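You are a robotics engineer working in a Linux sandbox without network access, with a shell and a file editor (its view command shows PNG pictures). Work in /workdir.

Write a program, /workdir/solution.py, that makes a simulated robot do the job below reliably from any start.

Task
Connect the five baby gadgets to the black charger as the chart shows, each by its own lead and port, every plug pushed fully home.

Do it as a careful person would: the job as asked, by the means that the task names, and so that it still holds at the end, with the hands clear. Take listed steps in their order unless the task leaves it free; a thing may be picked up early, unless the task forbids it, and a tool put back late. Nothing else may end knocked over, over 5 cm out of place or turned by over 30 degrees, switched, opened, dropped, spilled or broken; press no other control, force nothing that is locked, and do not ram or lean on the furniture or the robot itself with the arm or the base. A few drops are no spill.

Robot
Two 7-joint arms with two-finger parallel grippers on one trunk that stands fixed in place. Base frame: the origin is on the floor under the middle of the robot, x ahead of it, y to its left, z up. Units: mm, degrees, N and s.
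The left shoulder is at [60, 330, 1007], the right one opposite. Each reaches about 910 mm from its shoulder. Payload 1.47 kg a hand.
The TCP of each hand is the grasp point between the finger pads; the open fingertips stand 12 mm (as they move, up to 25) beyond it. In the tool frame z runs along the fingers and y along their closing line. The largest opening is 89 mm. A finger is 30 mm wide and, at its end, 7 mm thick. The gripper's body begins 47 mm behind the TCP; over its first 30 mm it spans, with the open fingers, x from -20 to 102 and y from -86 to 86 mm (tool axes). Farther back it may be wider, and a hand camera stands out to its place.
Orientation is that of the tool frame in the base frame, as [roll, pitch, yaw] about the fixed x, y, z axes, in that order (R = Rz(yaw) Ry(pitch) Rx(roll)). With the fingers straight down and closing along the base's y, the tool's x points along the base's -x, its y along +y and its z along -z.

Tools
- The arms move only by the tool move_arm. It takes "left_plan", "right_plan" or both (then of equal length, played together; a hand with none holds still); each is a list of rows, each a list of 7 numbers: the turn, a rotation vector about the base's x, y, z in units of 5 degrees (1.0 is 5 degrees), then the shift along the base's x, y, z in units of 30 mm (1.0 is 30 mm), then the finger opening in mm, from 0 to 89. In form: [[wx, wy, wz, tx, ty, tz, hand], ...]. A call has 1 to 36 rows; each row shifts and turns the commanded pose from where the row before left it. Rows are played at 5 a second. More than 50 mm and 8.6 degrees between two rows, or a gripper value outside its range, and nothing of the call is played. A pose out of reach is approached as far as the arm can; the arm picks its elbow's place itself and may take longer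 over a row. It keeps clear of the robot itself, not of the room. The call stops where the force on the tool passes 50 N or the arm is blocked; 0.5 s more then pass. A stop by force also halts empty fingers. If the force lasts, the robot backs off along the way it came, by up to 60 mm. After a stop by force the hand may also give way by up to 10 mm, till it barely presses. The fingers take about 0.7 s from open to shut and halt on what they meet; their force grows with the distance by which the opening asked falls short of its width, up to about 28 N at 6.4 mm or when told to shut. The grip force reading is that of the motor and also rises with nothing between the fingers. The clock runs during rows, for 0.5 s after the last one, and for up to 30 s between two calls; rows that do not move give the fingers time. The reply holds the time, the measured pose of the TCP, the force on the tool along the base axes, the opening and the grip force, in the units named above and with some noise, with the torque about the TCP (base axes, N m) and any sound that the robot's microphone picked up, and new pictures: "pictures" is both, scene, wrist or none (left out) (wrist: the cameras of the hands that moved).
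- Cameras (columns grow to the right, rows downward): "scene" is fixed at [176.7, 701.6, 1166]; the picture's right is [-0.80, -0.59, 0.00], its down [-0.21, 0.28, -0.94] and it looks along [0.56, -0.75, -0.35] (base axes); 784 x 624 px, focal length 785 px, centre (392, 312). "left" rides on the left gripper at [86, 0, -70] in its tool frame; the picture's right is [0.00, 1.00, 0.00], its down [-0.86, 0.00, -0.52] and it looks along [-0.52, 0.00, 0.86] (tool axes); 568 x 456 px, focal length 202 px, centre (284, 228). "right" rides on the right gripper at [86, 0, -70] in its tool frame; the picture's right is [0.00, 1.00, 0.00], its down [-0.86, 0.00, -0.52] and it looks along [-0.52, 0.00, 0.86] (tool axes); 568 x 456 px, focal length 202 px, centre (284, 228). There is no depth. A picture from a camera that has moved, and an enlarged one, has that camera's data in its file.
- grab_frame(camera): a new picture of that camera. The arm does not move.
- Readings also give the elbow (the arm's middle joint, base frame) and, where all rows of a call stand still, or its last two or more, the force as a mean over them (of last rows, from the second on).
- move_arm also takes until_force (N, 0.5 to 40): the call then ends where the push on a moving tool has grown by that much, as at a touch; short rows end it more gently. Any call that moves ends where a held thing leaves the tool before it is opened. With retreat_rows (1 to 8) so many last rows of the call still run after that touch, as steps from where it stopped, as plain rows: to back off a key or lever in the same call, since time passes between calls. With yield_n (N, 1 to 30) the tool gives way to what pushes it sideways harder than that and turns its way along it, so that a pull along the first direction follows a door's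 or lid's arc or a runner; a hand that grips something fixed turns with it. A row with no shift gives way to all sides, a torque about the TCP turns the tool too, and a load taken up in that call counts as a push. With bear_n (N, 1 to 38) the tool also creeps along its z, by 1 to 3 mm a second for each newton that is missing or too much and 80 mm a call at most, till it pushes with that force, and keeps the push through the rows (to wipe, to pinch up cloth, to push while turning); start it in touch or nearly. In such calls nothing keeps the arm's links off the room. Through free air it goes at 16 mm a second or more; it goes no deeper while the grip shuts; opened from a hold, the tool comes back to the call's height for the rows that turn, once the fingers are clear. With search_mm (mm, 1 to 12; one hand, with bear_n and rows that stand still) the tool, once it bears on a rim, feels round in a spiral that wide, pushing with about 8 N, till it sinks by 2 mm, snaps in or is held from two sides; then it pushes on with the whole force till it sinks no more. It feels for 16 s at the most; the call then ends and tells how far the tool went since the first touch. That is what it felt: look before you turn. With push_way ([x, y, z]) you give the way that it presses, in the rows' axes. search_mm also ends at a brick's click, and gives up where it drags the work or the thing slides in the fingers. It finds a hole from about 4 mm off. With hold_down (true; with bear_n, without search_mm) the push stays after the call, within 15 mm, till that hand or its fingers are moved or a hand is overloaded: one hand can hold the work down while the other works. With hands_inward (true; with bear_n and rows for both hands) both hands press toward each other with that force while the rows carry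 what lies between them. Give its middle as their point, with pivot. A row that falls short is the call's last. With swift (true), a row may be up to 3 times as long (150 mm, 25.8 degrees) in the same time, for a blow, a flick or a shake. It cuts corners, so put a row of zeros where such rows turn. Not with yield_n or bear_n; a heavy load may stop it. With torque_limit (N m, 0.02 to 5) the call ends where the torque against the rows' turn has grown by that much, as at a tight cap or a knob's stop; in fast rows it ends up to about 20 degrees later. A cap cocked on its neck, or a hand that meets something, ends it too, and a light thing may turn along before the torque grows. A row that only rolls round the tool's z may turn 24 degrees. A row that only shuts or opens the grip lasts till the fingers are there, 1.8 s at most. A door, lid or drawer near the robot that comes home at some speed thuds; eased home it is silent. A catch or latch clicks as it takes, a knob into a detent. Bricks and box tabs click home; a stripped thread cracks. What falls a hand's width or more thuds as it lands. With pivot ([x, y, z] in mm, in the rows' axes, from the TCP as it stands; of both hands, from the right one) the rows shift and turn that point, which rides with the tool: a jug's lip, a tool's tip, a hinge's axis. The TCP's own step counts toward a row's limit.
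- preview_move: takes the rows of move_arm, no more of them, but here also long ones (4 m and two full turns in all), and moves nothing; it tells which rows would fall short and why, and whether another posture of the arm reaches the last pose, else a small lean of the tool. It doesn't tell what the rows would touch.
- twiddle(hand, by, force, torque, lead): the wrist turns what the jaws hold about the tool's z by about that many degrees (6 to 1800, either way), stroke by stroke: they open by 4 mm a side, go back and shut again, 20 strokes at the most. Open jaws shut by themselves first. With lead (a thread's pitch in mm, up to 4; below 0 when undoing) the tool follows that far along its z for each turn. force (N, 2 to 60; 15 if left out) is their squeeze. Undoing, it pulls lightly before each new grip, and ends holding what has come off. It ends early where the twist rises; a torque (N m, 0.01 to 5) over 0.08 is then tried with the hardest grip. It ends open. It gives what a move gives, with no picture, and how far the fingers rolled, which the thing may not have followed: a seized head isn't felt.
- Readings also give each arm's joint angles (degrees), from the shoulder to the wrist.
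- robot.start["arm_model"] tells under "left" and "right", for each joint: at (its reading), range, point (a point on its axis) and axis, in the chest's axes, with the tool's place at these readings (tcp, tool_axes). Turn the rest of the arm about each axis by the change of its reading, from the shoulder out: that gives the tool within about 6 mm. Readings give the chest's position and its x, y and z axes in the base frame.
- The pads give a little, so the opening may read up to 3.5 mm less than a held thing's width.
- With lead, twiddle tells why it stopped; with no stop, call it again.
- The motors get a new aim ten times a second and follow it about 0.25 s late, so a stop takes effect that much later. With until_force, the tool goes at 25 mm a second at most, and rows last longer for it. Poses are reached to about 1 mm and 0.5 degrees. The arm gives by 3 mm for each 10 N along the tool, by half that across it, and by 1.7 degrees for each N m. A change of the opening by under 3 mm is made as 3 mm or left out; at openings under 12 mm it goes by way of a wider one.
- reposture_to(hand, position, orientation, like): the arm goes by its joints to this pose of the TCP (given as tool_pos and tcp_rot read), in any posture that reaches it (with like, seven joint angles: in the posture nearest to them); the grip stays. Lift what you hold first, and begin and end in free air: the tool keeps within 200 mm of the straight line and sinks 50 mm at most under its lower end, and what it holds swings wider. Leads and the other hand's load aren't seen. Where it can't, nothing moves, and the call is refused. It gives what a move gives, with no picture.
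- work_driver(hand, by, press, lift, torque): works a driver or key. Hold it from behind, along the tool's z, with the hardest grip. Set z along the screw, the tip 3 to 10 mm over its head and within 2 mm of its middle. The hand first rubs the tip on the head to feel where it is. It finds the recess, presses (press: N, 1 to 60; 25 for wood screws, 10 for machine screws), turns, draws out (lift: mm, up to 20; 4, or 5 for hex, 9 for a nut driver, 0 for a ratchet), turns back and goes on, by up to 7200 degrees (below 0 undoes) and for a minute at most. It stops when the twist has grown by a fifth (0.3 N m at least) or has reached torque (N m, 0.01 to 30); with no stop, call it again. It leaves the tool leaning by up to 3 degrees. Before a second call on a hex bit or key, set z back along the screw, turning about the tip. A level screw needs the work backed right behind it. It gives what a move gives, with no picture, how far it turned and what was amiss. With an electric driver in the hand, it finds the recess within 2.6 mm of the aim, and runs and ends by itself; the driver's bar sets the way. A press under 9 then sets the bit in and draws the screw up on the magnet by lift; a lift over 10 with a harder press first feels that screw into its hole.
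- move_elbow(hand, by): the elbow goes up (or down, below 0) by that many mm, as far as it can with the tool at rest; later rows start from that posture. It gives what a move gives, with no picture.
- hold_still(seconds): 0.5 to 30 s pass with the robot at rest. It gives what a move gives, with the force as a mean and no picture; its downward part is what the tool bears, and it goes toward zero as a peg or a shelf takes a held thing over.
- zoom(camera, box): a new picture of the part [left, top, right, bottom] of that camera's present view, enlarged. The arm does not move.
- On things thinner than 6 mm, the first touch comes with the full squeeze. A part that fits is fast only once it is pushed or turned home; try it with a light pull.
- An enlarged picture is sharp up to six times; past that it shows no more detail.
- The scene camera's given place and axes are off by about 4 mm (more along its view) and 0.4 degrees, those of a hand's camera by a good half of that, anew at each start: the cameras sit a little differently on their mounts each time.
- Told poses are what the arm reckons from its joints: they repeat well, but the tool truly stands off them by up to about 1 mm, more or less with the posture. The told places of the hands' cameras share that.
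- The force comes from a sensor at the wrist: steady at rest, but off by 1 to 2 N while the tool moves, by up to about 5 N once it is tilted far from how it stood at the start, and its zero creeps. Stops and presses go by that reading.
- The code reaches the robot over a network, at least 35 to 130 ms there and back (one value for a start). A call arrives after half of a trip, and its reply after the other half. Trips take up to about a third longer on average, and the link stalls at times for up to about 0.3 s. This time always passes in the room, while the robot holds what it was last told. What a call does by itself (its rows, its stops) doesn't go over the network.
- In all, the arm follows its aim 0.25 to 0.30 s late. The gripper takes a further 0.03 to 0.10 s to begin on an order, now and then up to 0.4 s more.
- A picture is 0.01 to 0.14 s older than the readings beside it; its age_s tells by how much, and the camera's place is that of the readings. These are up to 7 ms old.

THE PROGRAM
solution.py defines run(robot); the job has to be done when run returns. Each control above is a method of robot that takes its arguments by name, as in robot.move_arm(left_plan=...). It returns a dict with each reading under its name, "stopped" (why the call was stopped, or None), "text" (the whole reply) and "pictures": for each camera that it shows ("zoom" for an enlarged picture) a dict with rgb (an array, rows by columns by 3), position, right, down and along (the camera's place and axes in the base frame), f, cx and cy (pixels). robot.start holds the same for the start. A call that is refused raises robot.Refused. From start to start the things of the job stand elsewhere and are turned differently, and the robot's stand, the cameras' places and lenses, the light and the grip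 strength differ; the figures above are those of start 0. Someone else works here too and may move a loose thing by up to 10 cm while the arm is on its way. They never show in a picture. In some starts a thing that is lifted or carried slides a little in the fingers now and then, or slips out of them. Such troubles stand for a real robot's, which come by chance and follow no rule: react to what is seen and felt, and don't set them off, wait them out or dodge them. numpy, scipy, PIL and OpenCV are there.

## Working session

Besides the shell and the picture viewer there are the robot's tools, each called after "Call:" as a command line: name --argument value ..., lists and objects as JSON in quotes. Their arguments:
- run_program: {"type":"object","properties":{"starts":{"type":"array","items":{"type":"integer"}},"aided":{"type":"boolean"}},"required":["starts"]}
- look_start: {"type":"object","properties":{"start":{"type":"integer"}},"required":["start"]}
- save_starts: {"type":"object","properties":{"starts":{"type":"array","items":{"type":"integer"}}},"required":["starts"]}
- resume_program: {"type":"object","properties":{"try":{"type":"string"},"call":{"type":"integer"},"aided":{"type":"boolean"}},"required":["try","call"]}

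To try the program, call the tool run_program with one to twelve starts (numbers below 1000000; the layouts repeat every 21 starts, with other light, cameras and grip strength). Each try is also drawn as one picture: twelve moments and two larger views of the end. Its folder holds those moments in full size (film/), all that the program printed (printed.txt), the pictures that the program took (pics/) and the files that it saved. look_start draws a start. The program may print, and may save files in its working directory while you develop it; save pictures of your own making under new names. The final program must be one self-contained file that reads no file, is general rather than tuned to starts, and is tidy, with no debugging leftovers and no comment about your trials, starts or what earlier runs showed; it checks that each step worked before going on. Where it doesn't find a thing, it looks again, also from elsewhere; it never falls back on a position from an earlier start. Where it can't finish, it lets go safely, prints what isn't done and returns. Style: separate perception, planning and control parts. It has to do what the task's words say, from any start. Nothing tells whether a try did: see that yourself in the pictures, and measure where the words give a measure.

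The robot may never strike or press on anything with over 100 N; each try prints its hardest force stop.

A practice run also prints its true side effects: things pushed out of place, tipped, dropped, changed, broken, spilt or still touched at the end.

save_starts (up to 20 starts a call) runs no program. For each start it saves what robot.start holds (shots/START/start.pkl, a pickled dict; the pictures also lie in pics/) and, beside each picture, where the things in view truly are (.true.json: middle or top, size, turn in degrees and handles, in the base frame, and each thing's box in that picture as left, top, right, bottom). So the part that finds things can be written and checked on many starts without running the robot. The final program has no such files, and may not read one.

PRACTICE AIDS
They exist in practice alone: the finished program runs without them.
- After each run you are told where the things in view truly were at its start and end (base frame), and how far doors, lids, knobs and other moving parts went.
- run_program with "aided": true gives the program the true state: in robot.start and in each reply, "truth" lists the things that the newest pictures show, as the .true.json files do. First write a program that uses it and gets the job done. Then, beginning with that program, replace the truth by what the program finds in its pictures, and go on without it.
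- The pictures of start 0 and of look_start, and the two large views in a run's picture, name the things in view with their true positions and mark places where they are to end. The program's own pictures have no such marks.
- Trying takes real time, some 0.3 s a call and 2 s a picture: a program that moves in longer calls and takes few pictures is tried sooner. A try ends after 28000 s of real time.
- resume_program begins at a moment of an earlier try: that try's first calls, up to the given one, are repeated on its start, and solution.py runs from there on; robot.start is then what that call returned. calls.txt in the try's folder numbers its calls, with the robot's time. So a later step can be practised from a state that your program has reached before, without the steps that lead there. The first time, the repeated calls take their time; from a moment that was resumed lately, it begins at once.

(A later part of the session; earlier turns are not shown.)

View /workdir/v/a.png

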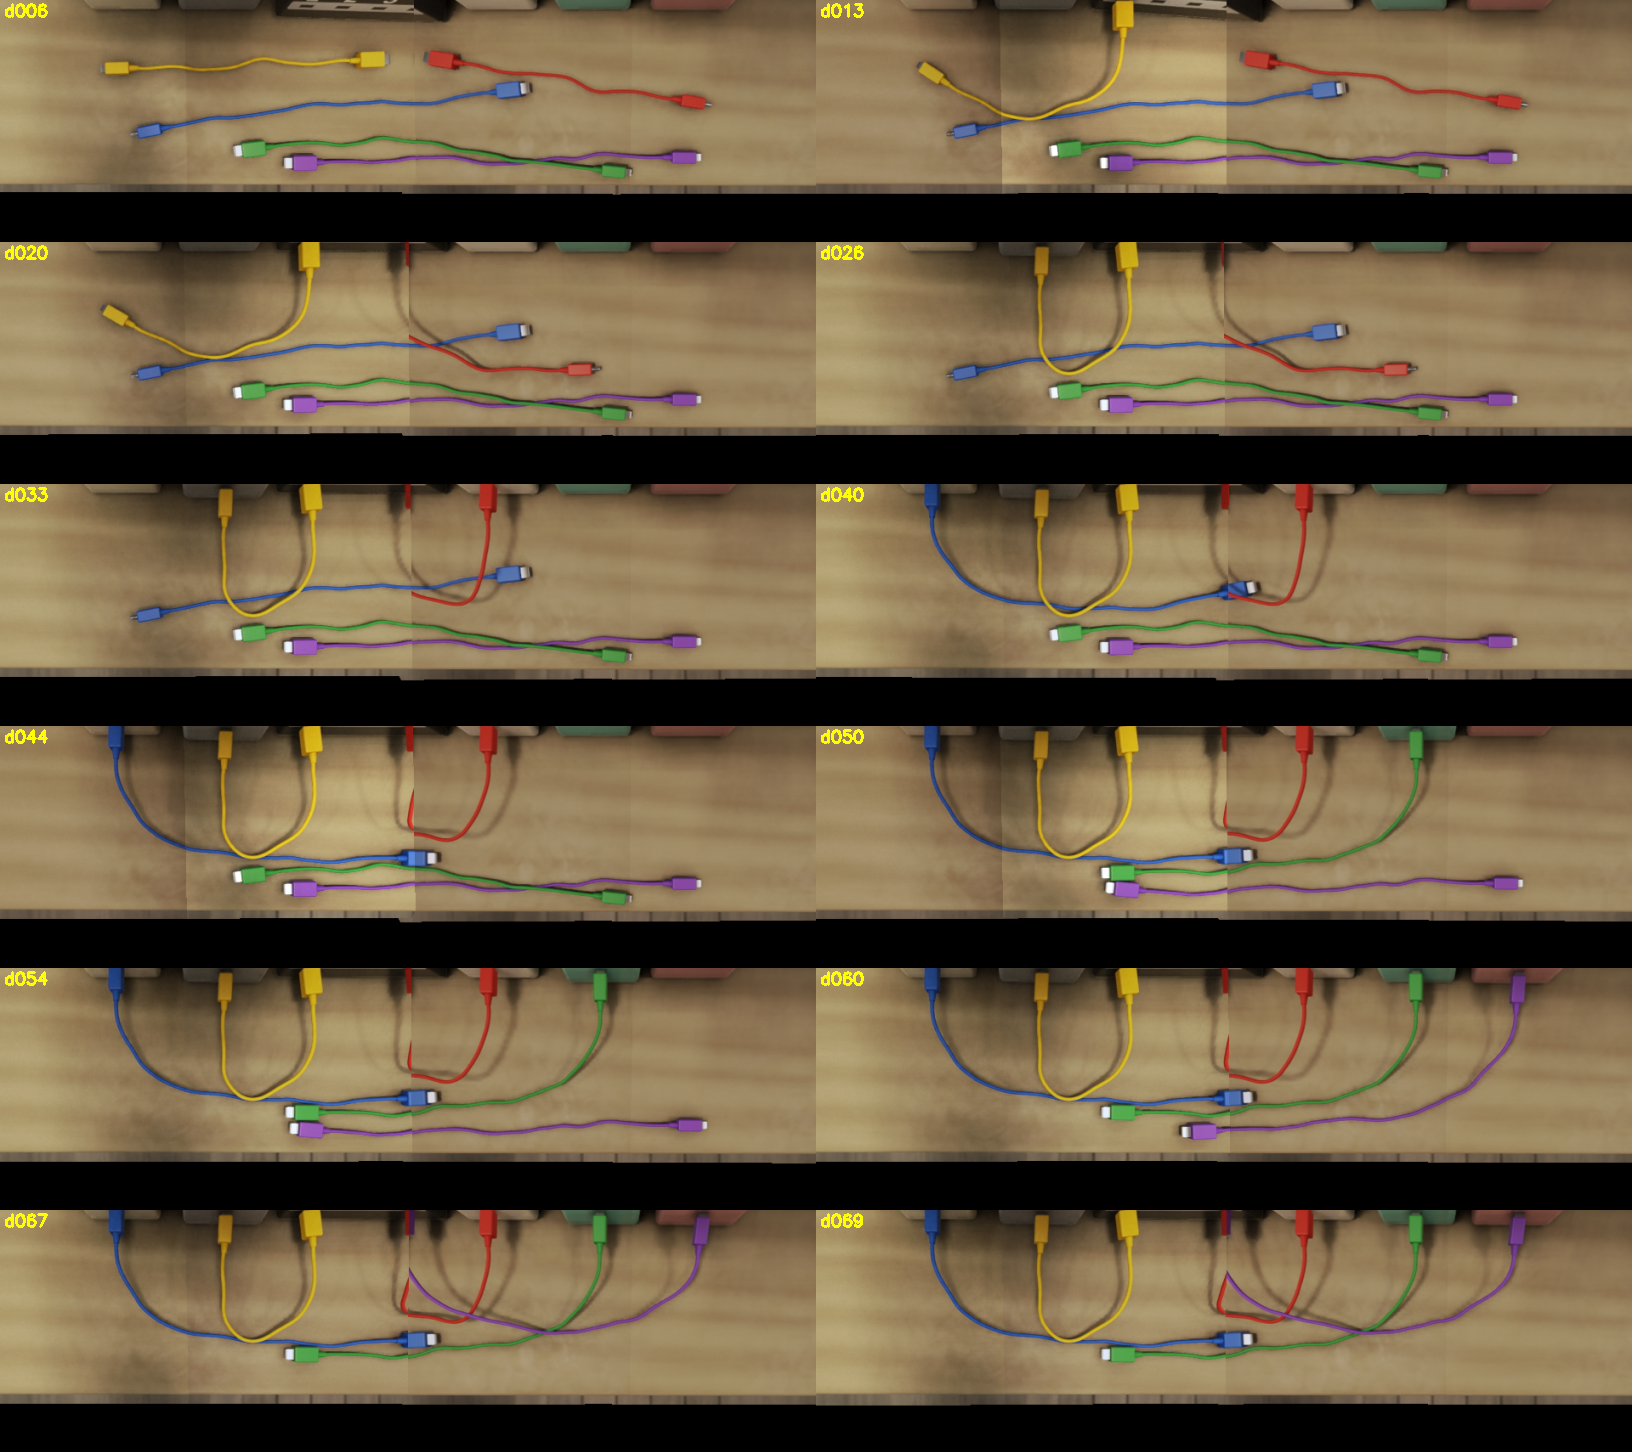

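View /workdir/v/b.png

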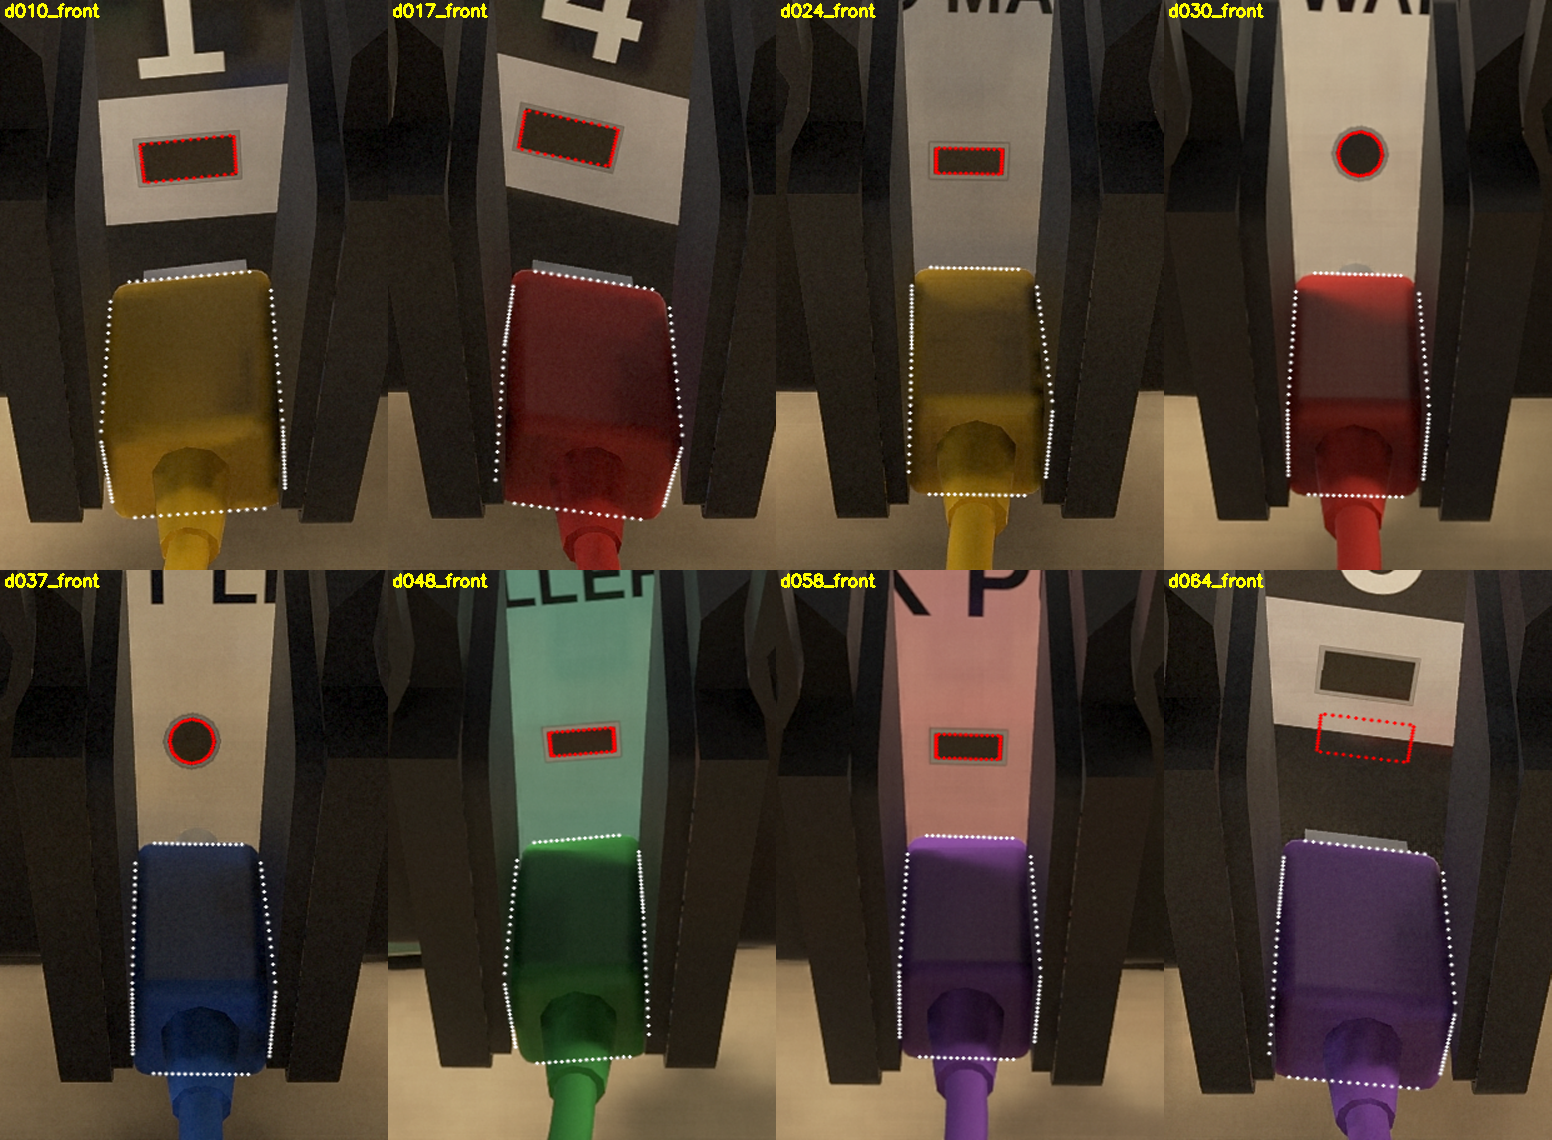

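```bash
cd /workdir && ls && wc -l src/*.py && cat src/p0_geometry.py src/p1_perception.py
```

```text
an1.py
an2.py
base0.py
base1.py
build.py
cal1.py
dev.py
kin.py
mont.py
pics
runs
shots
show.py
solution.py
src
start0
t.py
util.py
v
   54 src/devtail.py
   77 src/p0_geometry.py
  202 src/p1_perception.py
  238 src/p2_scene.py
  175 src/p3_planning.py
  149 src/p4_control.py
  264 src/p5_job.py
 1159 total
"""Connects five gadgets to a charger, each by the lead and the port that the chart names.

Units are mm, degrees and N. A pose is (x, y, z, yaw, tilt, roll). In a hand's own frame x points
the way a held plug points, y along the closing line and z up the fingers; in a plug's own frame
x points to its metal tip and y across its broad side.
"""
from dataclasses import dataclass, field

import cv2
import numpy as np
from scipy.optimize import least_squares, linear_sum_assignment
from scipy.spatial.transform import Rotation


# ---------------------------------------------------------------------------------------------
# Geometry and dimensions
# ---------------------------------------------------------------------------------------------

TOOL_TO_HAND = np.diag([-1.0, 1.0, -1.0])
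CAMERA_MOUNT = np.array([[0.0, 0.8563, 0.5165, -85.5],
                         [1.0, 0.0, 0.0, 0.0],
                         [0.0, 0.5165, -0.8563, 70.0],
                         [0.0, 0.0, 0.0, 1.0]])
PICTURE_SIZE = np.array([568, 456])
WIDE_OPEN = 89.0
FINGER_REACH = 25.0
FINGER_HALF_WIDTH = 15.0
FINGER_THICKNESS = 7.0

PLUG_LENGTH = 28.0
PLUG_THICKNESS = 12.0
PLUG_WIDTH = {"large": 18.0, "small": 14.0}
PLUG_ROUNDING = 1.8
CABLE_THICKNESS = 4.0
SOCKET_HEIGHT = 37.0
PORT_PITCH = 38.0
SOCKET_SIZE = {"port": (13.0, 5.5), "flat": (9.0, 3.4), "round": (6.3, 6.3)}
TIP_LENGTH = {"port": 9.0, "flat": 6.5, "round": 10.0}


class Setback(Exception):
    """A step did not work out; the job may try it again."""


def frame(x=0.0, y=0.0, z=0.0, yaw=0.0, tilt=0.0, roll=0.0):
    matrix = np.eye(4)
    matrix[:3, :3] = Rotation.from_euler("ZXY", [yaw, roll, -tilt], degrees=True).as_matrix()
    matrix[:3, 3] = x, y, z
    return matrix


def unwrap(angle, near, period=360.0):
    return near + (angle - near + period / 2) % period - period / 2


def pose_of(matrix, near_yaw=0.0):
    yaw, roll, pitch = Rotation.from_matrix(matrix[:3, :3]).as_euler("ZXY", degrees=True)
    return np.array([*matrix[:3, 3], unwrap(yaw, near_yaw), -pitch, roll])


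def shifted(pose, x=0.0, y=0.0, z=0.0, yaw=0.0, tilt=0.0, roll=0.0):
    return np.asarray(pose, float) + [x, y, z, yaw, tilt, roll]


def transform(matrix, points):
    return np.asarray(points, float) @ matrix[:3, :3].T + matrix[:3, 3]


def unit(vectors):
    return vectors / np.linalg.norm(vectors, axis=-1, keepdims=True)


def disc(diameter):
    size = int(diameter) // 2 * 2 + 1
    return cv2.getStructuringElement(cv2.MORPH_ELLIPSE, (size, size))


# ---------------------------------------------------------------------------------------------
# Perception: pictures and outlines
# ---------------------------------------------------------------------------------------------

# Hue, half width of the hue window, least saturation.
LEAD_COLOURS = {"yellow": (46, 12, 0.62), "red": (0, 13, 0.55), "green": (116, 30, 0.30),
                "blue": (220, 18, 0.33), "purple": (282, 32, 0.28)}
# Mixes of red, green and blue that are high on a lead of that colour and low on all around it.
COLOUR_CONTRAST = {"yellow": (0.1, 0.9, -1.0), "red": (1.0, -1.0, 0.0), "green": (-0.8, 1.0, -0.2),
                   "blue": (-0.8, -0.2, 1.0), "purple": (0.2, -1.0, 0.8)}


@dataclass
class View:
    """A picture with the frames of its camera and of the hand that carries it."""
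    rgb: np.ndarray
    camera: np.ndarray
    hand: np.ndarray
    focal: float
    centre: np.ndarray

    @classmethod
    def from_picture(cls, picture, correction):
        told = np.eye(4)
        axes = np.column_stack([picture["right"], picture["down"], picture["along"]])
        told[:3, :3] = Rotation.from_matrix(axes).as_matrix()
        told[:3, 3] = picture["position"]
        hand = told @ np.linalg.inv(CAMERA_MOUNT)
        return cls(np.asarray(picture["rgb"]), hand @ correction @ CAMERA_MOUNT, hand,
                   float(picture["f"]), np.array([picture["cx"], picture["cy"]], float))

    @property
    def eye(self):
        return self.camera[:3, 3]

    def from_hand(self):
        """The same view, in the hand's own frame."""
        return View(self.rgb, np.linalg.inv(self.hand) @ self.camera, np.eye(4), self.focal, self.centre)

    def depth(self, points):
        return (np.asarray(points, float) - self.eye) @ self.camera[:3, 2]

    def project(self, points):
        local = (np.asarray(points, float) - self.eye) @ self.camera[:3, :3]
        return self.centre + self.focal * local[..., :2] / np.maximum(local[..., 2:], 1.0)

    def shows(self, points, margin=2):
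        pixels = self.project(points)
        return np.all((pixels > margin) & (pixels < PICTURE_SIZE - margin), axis=-1)

    def ray(self, pixels):
        slopes = (np.asarray(pixels, float) - self.centre) / self.focal
        return slopes @ self.camera[:3, :2].T + self.camera[:3, 2]

    def on_plane(self, pixels, axis, level):
        """Where the pixels' rays meet the plane on which the given coordinate equals level."""
        rays = self.ray(pixels)
        return self.eye + rays * ((level - self.eye[axis]) / rays[..., axis])[..., None]

    def smooth(self, sigma=0.9):
        return cv2.GaussianBlur(self.rgb.astype(np.float32), (0, 0), sigma)


def sample(image, pixels):
    spots = (pixels - 0.5).astype(np.float32)
    return cv2.remap(image, spots[..., 0], spots[..., 1], cv2.INTER_LINEAR, borderMode=cv2.BORDER_REPLICATE)


def triangulate(sightings):
    """The point nearest to the rays of (view, pixel) pairs."""
    across = [np.eye(3) - np.outer(ray, ray) for ray in (unit(v.ray(pixel)) for v, pixel in sightings)]
    return np.linalg.solve(sum(across), sum(a @ v.eye for a, (v, _) in zip(across, sightings)))


def colour_masks(rgb, leniency=1.0):
    hue, saturation, value = cv2.split(cv2.cvtColor(rgb.astype(np.float32) / 255, cv2.COLOR_RGB2HSV))
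    masks = {}
    for colour, (middle, window, least) in LEAD_COLOURS.items():
        masks[colour] = ((np.abs(unwrap(hue, middle) - middle) < window) & (saturation > least * leniency)
                         & (saturation * value > 0.2 * least * leniency))
    return masks


def colour_field(view, colour):
    """An image that steps down at the outline of a plug of that colour."""
    rgb = view.smooth(1.2)
    return rgb @ np.float32(COLOUR_CONTRAST[colour]) / (0.5 * rgb.max(axis=2) + 50)


def darkness_field(view):
    return -np.log(view.smooth(1.2).max(axis=2) + 40)


def match_edges(view, image, points, tangents, outward, reach):
    """Looks across each model edge for the image's steepest step down, within reach (mm)."""
    pixels = view.project(points)
    along = unit(view.project(points + 0.1 * tangents) - pixels)
    normals = np.stack([-along[:, 1], along[:, 0]], axis=1)
    normals *= np.sign(np.sum((view.project(points + 0.1 * outward) - pixels) * normals, axis=1))[:, None]
    scale = view.focal / view.depth(points)
    offsets = np.linspace(-reach, reach, 81)[None, :] * scale[:, None]
    profiles = sample(image, pixels[:, None] + normals[:, None] * offsets[..., None])
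    drop = -np.gradient(profiles, axis=1) / (offsets[:, 1:2] - offsets[:, :1])
    best = np.argmax(drop * (1 - 0.4 * np.linspace(-1, 1, 81) ** 2), axis=1)
    rows = np.arange(len(best))
    strength = drop[rows, best] * (view.shows(points, 4) & (best > 0) & (best < 80))
    weights = np.clip(strength / max(0.5 * np.percentile(strength, 80), 0.008) - 0.25, 0, 1)
    return pixels + normals * offsets[rows, best][:, None], normals / scale[:, None], weights


def fit_outline(edges_from, views, images, pose, spread, reaches, start=None):
    """Fits a rigid body's pose to its outline in the views, staying within about spread of pose.

    edges_from(eye) gives the body's outline as seen from there, in the body's frame. Returns the
    pose and the share of the outline that the pictures bear out.
    """
    expected = np.asarray(pose, float)
    pose = expected if start is None else start
    for reach in reaches:
        body = frame(*pose)
        matches = []
        for view, image in zip(views, images):
            points, tangents, outward = edges_from(transform(np.linalg.inv(body), view.eye))
            matches.append((view, points, *match_edges(view, image, transform(body, points),
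                                                       tangents @ body[:3, :3].T, outward @ body[:3, :3].T, reach)))

        def gaps(candidate):
            moved = frame(*candidate)
            return np.concatenate([np.sum((view.project(transform(moved, points)) - found) * normals, axis=1)
                                   for view, points, found, normals, _ in matches])

        weights = np.concatenate([match[-1] for match in matches])
        for _ in range(4):
            gap = gaps(pose)
            trust = weights / (1 + (gap / (0.2 * reach)) ** 2) / 0.4 ** 2
            slope = np.column_stack([(gaps(pose + step) - gap) / 0.01 for step in 0.01 * np.eye(6)])
            prior = 1 / np.asarray(spread, float) ** 2
            pose = pose - np.linalg.solve(slope.T @ (slope * trust[:, None]) + np.diag(prior),
                                          slope.T @ (trust * gap) + prior * (pose - expected))
    return pose, float(np.mean(np.exp(-(gaps(pose) / 0.35) ** 2) * (weights > 0.2)))


def points_along(segments, count):
    """Spreads points over (start, end, outward) segments; gives them with tangents and outward ways."""
    start, end, outward = (np.repeat(np.array(part, float), count, axis=0) for part in zip(*segments))
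    share = np.tile((np.arange(count) + 0.5) / count, len(segments))[:, None]
    return start + share * (end - start), unit(end - start), outward


def finger_outline(opening):
    """The edges that the two wide open fingers show to their own camera."""
    segments = []
    for side in (1, -1):
        pad, end = side * opening / 2, -10.4
        back = pad + side * FINGER_THICKNESS
        segments += [((-15, pad + 3 * side, end), (-15, pad + 6 * side, end), (0, 0, -1)),
                     ((-15, back, end + 7), (-15, back, end + 1), (0, side, 0)),
                     ((10, pad, end - 1), (-11, pad, end - 1), (0, -side, 0)),
                     ((15.4, pad, end + 28), (15.4, pad, end + 7), (0, -side, 0))]
    return lambda eye: points_along(segments, 12)


def plug_outline(size):
    """The outline of a plug's body, a box with rounded edges."""
    half = np.array([PLUG_LENGTH, PLUG_WIDTH[size], PLUG_THICKNESS]) / 2 - PLUG_ROUNDING

    def edges_from(eye):
        segments = []
        for axis, run in enumerate(np.eye(3)):
            first, second = np.eye(3)[[(axis + 1) % 3, (axis + 2) % 3]]
            for a, b in ((first, second), (first, -second), (-first, second), (-first, -second)):
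                middle = (a + b) * half
                for normal in unit(np.cross(run, middle - eye)) * np.array([[1], [-1]]):
                    if normal @ a >= 0 and normal @ b >= 0:
                        centre = middle + PLUG_ROUNDING * normal
                        segments.append((centre - run * half, centre + run * half, normal))
        return points_along(segments, 16)
    return edges_from


def socket_outline(kind):
    """The rim of a socket's opening, in a frame whose x runs into it."""
    wide, high = np.array(SOCKET_SIZE[kind]) / 2
    if kind == "round":
        turn = np.radians(np.arange(0, 361, 30))
        corners = np.column_stack([0 * turn, wide * np.cos(turn), high * np.sin(turn)])
    else:
        corners = np.array([(0, wide, high), (0, -wide, high), (0, -wide, -high), (0, wide, -high), (0, wide, high)])
    segments = [(a, b, unit(a + b)) for a, b in zip(corners, corners[1:])]
    return lambda eye: points_along(segments, 48 // len(segments))


def camera_correction(view, opening):
    """How a hand's camera sits off its told place, from the fingers in its picture; None if unclear."""
    view = view.from_hand()
    image = darkness_field(view)
    fits = [fit_outline(finger_outline(opening), [view], [image], np.zeros(6), (4, 3, 4, 0.2, 0.05, 0.2),
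                        (3, 2, 1, 0.8), start=np.array([0, 0, height, 0, 0, 0.0])) for height in (-3, 0, 3)]
    pose, support = max(fits, key=lambda fit: fit[1])
    return np.linalg.inv(frame(*pose)) if support > 0.55 else None
```

```bash
cd /workdir && cat src/p2_scene.py
```

```text
# ---------------------------------------------------------------------------------------------
# Perception: leads and plugs
# ---------------------------------------------------------------------------------------------

WOOD = np.float32([150, 126, 90])


@dataclass
class Sighting:
    """A plug as it lies on the table."""
    colour: str
    pose: np.ndarray
    breadth: float
    size: str = "large"


class TableMap:
    """Where each lead lies, from above, at one cell a millimetre."""

    def __init__(self, views, table, low, high):
        self.table = table
        self.origin = np.array(low, float)
        xs, ys = np.meshgrid(np.arange(low[0], high[0]), np.arange(low[1], high[1]), indexing="ij")
        points = np.stack([xs, ys, np.full(xs.shape, table + 5.0)], axis=-1)
        distance = np.array([np.where(view.shows(points), view.depth(points) / view.focal
                                      * np.linalg.norm(points - view.eye, axis=-1), np.inf) for view in views])
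        self.views, self.source = views, distance.argmin(axis=0)
        self.rgb = np.zeros((*xs.shape, 3), np.float32)
        for index, view in enumerate(views):
            part = (self.source == index) & np.isfinite(distance[index])
            if part.any():
                blur = max(0.5, 0.4 * view.focal / (view.eye[2] - table))
                colours = sample(view.smooth(blur), view.project(points))[part]
                self.rgb[part] = colours * WOOD / np.median(colours, axis=0)
        self.masks = colour_masks(self.rgb)
        for colour, mask in self.masks.items():
            _, labels, stats, _ = cv2.connectedComponentsWithStats(mask.astype(np.uint8))
            self.masks[colour] = mask & (stats[:, cv2.CC_STAT_AREA] > 20)[labels]

    def points(self, colour):
        return np.argwhere(self.masks[colour]) + self.origin

    def shadows(self, sighting, point):
        """Whether the sighting is where a thing held up at that point shows in the map."""
        return any(np.linalg.norm(view.on_plane(view.project(point), 2, self.table + 5)[:2] - sighting.pose[:2]) < 18
                   for view in self.views if view.shows(point))

    def cover(self, mask, centre, yaw, along, across):
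        """The share of a rectangle, given in axes at centre turned by yaw, that the mask covers."""
        u, v = np.meshgrid(np.arange(*along), np.arange(*across))
        cells = transform(frame(*centre, 0, yaw), np.stack([u, v, 0 * u], axis=-1))[..., :2] - self.origin
        return float(cv2.remap(mask.astype(np.float32), cells[..., 1].astype(np.float32),
                               cells[..., 0].astype(np.float32), cv2.INTER_LINEAR).mean())

    def plugs(self, colour):
        """Every plug of that colour: a stout patch with a cable at one end."""
        mask = self.masks[colour]
        others = np.any([m for c, m in self.masks.items() if c != colour], axis=0)
        bridged = cv2.morphologyEx(mask.astype(np.uint8), cv2.MORPH_CLOSE, disc(15)) > 0
        solid = cv2.morphologyEx((mask | (bridged & others)).astype(np.uint8), cv2.MORPH_CLOSE, disc(3))
        for contour in cv2.findContours(solid, cv2.RETR_CCOMP, cv2.CHAIN_APPROX_SIMPLE)[0]:
            if cv2.contourArea(contour) < 450:
                cv2.drawContours(solid, [contour], -1, 1, -1)
        count, labels, stats, _ = cv2.connectedComponentsWithStats(cv2.morphologyEx(solid, cv2.MORPH_OPEN, disc(11)))
        found = []
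        for label in range(1, count):
            if not 200 < stats[label, cv2.CC_STAT_AREA] < 1300:
                continue
            cells = np.argwhere(labels == label)
            spread, axes = np.linalg.eigh(np.cov(cells.T))
            centre = cells.mean(axis=0) + self.origin
            yaw = np.degrees(np.arctan2(axes[1, 1], axes[0, 1]))
            half = np.sqrt(3 * spread[1])
            if self.cover(solid, centre, yaw, (half + 4, half + 22), (-7, 8)) > \
                    self.cover(solid, centre, yaw, (-half - 22, -half - 4), (-7, 8)):
                yaw += 180
            pose = np.array([*centre, self.table + PLUG_THICKNESS / 2, unwrap(yaw, 0), 0, 0])
            found.append(Sighting(colour, pose, np.sqrt(12 * spread[0])))
        return found


def table_height(left, right):
    """The level at which the leads in two pictures, taken side by side, fall on one another."""
    masks = [colour_masks(view.smooth(0.6)) for view in (left, right)]
    levels = np.arange(right.eye[2] - 520, right.eye[2] - 200)
    agreement = np.zeros(len(levels))
    for colour in LEAD_COLOURS:
        stout = [cv2.GaussianBlur(mask[colour].astype(np.float32), (0, 0), 2.0) ** 2 for mask in masks]
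        rows, columns = np.nonzero(stout[0] > 0.1)
        pixels = np.column_stack([columns, rows])[None] + 0.5
        for index, level in enumerate(levels if len(rows) else ()):
            points = left.on_plane(pixels, 2, level)
            agreement[index] += np.sum(stout[0][rows, columns] * right.shows(points)
                                       * sample(stout[1], right.project(points)))
    return levels[agreement.argmax()] - PLUG_THICKNESS / 2 if agreement.max() > 20 else None


def fit_lying_plug(views, sighting, sizes):
    """The exact pose and size of a plug near the sighting, lying flat or on its side."""
    images = [colour_field(view, sighting.colour) for view in views]
    table = sighting.pose[2] - PLUG_THICKNESS / 2
    fits = []
    for size in sizes:
        for roll, height in ((0, PLUG_THICKNESS), (90, PLUG_WIDTH[size])):
            x, y, _, yaw, _, _ = sighting.pose
            turned = turned_outline(plug_outline(size), roll)
            pose, support = fit_outline(turned, views, images, (x, y, table + height / 2, yaw, 0, 0),
                                        (8, 8, 1.5, 15, 3, 6), (5, 3, 2, 1.2, 0.8))
            fits.append((support, size, roll, pose))
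    return sorted(fits, key=lambda fit: -fit[0])


def turned_outline(edges_from, roll):
    turn = frame(roll=roll)[:3, :3]
    return lambda eye: [part @ turn.T for part in edges_from(eye @ turn)]


# ---------------------------------------------------------------------------------------------
# Perception: sockets, labels and the chart
# ---------------------------------------------------------------------------------------------

@dataclass
class Socket:
    position: np.ndarray
    kind: str
    label: np.ndarray = None


def dark_spots(view, table):
    """Small dark patches on a plain ground that would be the size of a socket at its height."""
    value = view.smooth(0.7).max(axis=2)
    scale = view.focal / (view.eye[2] - table) / 1.25
    ground = cv2.morphologyEx(value, cv2.MORPH_CLOSE, np.ones((int(11 * scale) | 1,) * 2, np.uint8))
    darkness = 1 - value / np.maximum(ground, 1)
    dark = ((darkness > 0.4) & (ground > 50)).astype(np.uint8)
    count, labels, stats, centres = cv2.connectedComponentsWithStats(dark)
    spots = []
    for label in range(1, count):
        left, top, wide, high, area = stats[label]
        point = view.on_plane(centres[label] + 0.5, 2, table + SOCKET_HEIGHT)
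        scale = view.focal / max(view.depth(point), 1)
        rim = int(2.5 * scale) + 2
        if min(left, top) < rim or left + wide + rim > value.shape[1] or top + high + rim > value.shape[0]:
            continue
        if not (4.5 < wide / scale < 17 and 1.2 < high / scale < 10 and area > 0.5 * wide * high):
            continue
        box = np.s_[top - rim:top + high + rim, left - rim:left + wide + rim]
        own = (labels[box] == label).astype(np.uint8)
        ring = cv2.dilate(own, disc(2 * rim)) > cv2.dilate(own, disc(rim))
        if np.mean(darkness[box][ring] > 0.3) < 0.04:
            spots.append((centres[label] + 0.5, point, wide / scale, high / scale))
    return spots


def find_sockets(views, table):
    """The sockets that two or more of the views agree on, from the robot's left to its right."""
    spots = [(view, *spot) for view in views for spot in dark_spots(view, table)]
    sockets = []
    while spots:
        near = [np.linalg.norm(spot[2] - spots[0][2]) < 10 for spot in spots]
        group = [spot for spot, close in zip(spots, near) if close]
        spots = [spot for spot, close in zip(spots, near) if not close]
        if np.ptp([spot[0].eye[1] for spot in group]) < 50:
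            continue
        position = triangulate([spot[:2] for spot in group])
        if abs(position[2] - table - SOCKET_HEIGHT) > 7:
            continue
        view, _, _, wide, high = min(group, key=lambda spot: abs(spot[0].eye[1] - position[1]))
        kind = "round" if wide < 1.65 * high else "port" if wide > 11.3 else "flat"
        sockets.append(Socket(position, kind, face_text(view, position)))
    return sorted(sockets, key=lambda socket: -socket.position[1])


def ink_of(picture):
    """How strongly each pixel belongs to dark writing."""
    grey = picture.max(axis=2)
    return 1 - grey / np.maximum(cv2.morphologyEx(grey, cv2.MORPH_CLOSE, np.ones((15, 15), np.uint8)), 1)


def cropped_word(ink):
    strokes = np.abs(np.diff(ink, axis=1)).sum(axis=1)
    rows = np.flatnonzero(strokes >= 0.45 * strokes.max())
    peaks = ink[rows[0]:rows[-1] + 1].max(axis=0)
    columns = np.flatnonzero(peaks >= 0.55 * np.percentile(peaks, 80))
    return ink[max(rows[0] - 4, 0):rows[-1] + 5, columns[0]:columns[-1] + 1]


def face_text(view, position):
    """The strip of a gadget's face that bears its name."""
    across, up = np.meshgrid(np.arange(48, -48, -0.3), np.arange(34, 9, -0.3))
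    return ink_of(sample(view.smooth(0.5), view.project(position + np.stack([0 * up, across, up], axis=-1))))


def word_likeness(word, strip):
    """How well a word from the chart matches somewhere on a strip, at whatever size."""
    scores = [0.0]
    for width in np.arange(0.6, 0.92, 0.008) * strip.shape[1]:
        for stretch in (0.85, 1.0, 1.15):
            height = min(stretch * width * word.shape[0] / word.shape[1], strip.shape[0])
            template = cv2.resize(word, (int(width), max(int(height), 1)))
            scores.append(cv2.matchTemplate(strip, template, cv2.TM_CCOEFF_NORMED).max())
    return max(scores)


def read_chart(view):
    """The chart's rows from the top: each lead's colour and its gadget's name. None if unclear."""
    rgb = view.smooth(0.6)
    value = rgb.max(axis=2)
    paper = (value - rgb.min(axis=2) < 0.33 * value) & (value > 0.55 * np.percentile(value, 90))
    bars = []
    for colour, mask in colour_masks(rgb, 0.85).items():
        count, labels, stats, _ = cv2.connectedComponentsWithStats(mask.astype(np.uint8))
        best = None
        for label in np.flatnonzero((stats[:, 2] > 50) & (stats[:, 2] > 4 * stats[:, 3])):
            own = (labels == label).astype(np.uint8)
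            ring = cv2.dilate(own, disc(9)) > cv2.dilate(own, disc(5))
            if label and paper[ring].mean() > 0.55 and (best is None or stats[label, 4] > stats[best, 4]):
                best = label
        if best is None:
            return None
        pixels = np.argwhere(labels == best)[:, ::-1] + 0.5
        first, last = pixels[:, 0].min(), pixels[:, 0].max()
        ends = [(end, pixels[np.abs(pixels[:, 0] - end) < 0.08 * (last - first), 1].mean()) for end in (last, first)]
        bars.append((colour, ends))
    # The hand cameras ride upside down, so the chart's top row is the picture's lowest.
    bars.sort(key=lambda bar: -bar[1][0][1])
    flat = np.float32([(end, 0.27 * row) for row in range(len(bars)) for end in (0, 1)])
    seen = np.float32([end for _, ends in bars for end in ends])
    homography, _ = cv2.findHomography(flat, seen)
    if homography is None or np.abs(cv2.perspectiveTransform(flat[None], homography) - seen).max() > 4:
        return None
    rows = []
    for row, (colour, _) in enumerate(bars):
        patch = np.stack(np.meshgrid(np.arange(1.03, 2.09, 0.004), 0.27 * row + np.arange(-0.15, 0.06, 0.004)), -1)
        rows.append((colour, cropped_word(ink_of(sample(rgb, cv2.perspectiveTransform(patch, homography))))))
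    return rows
```

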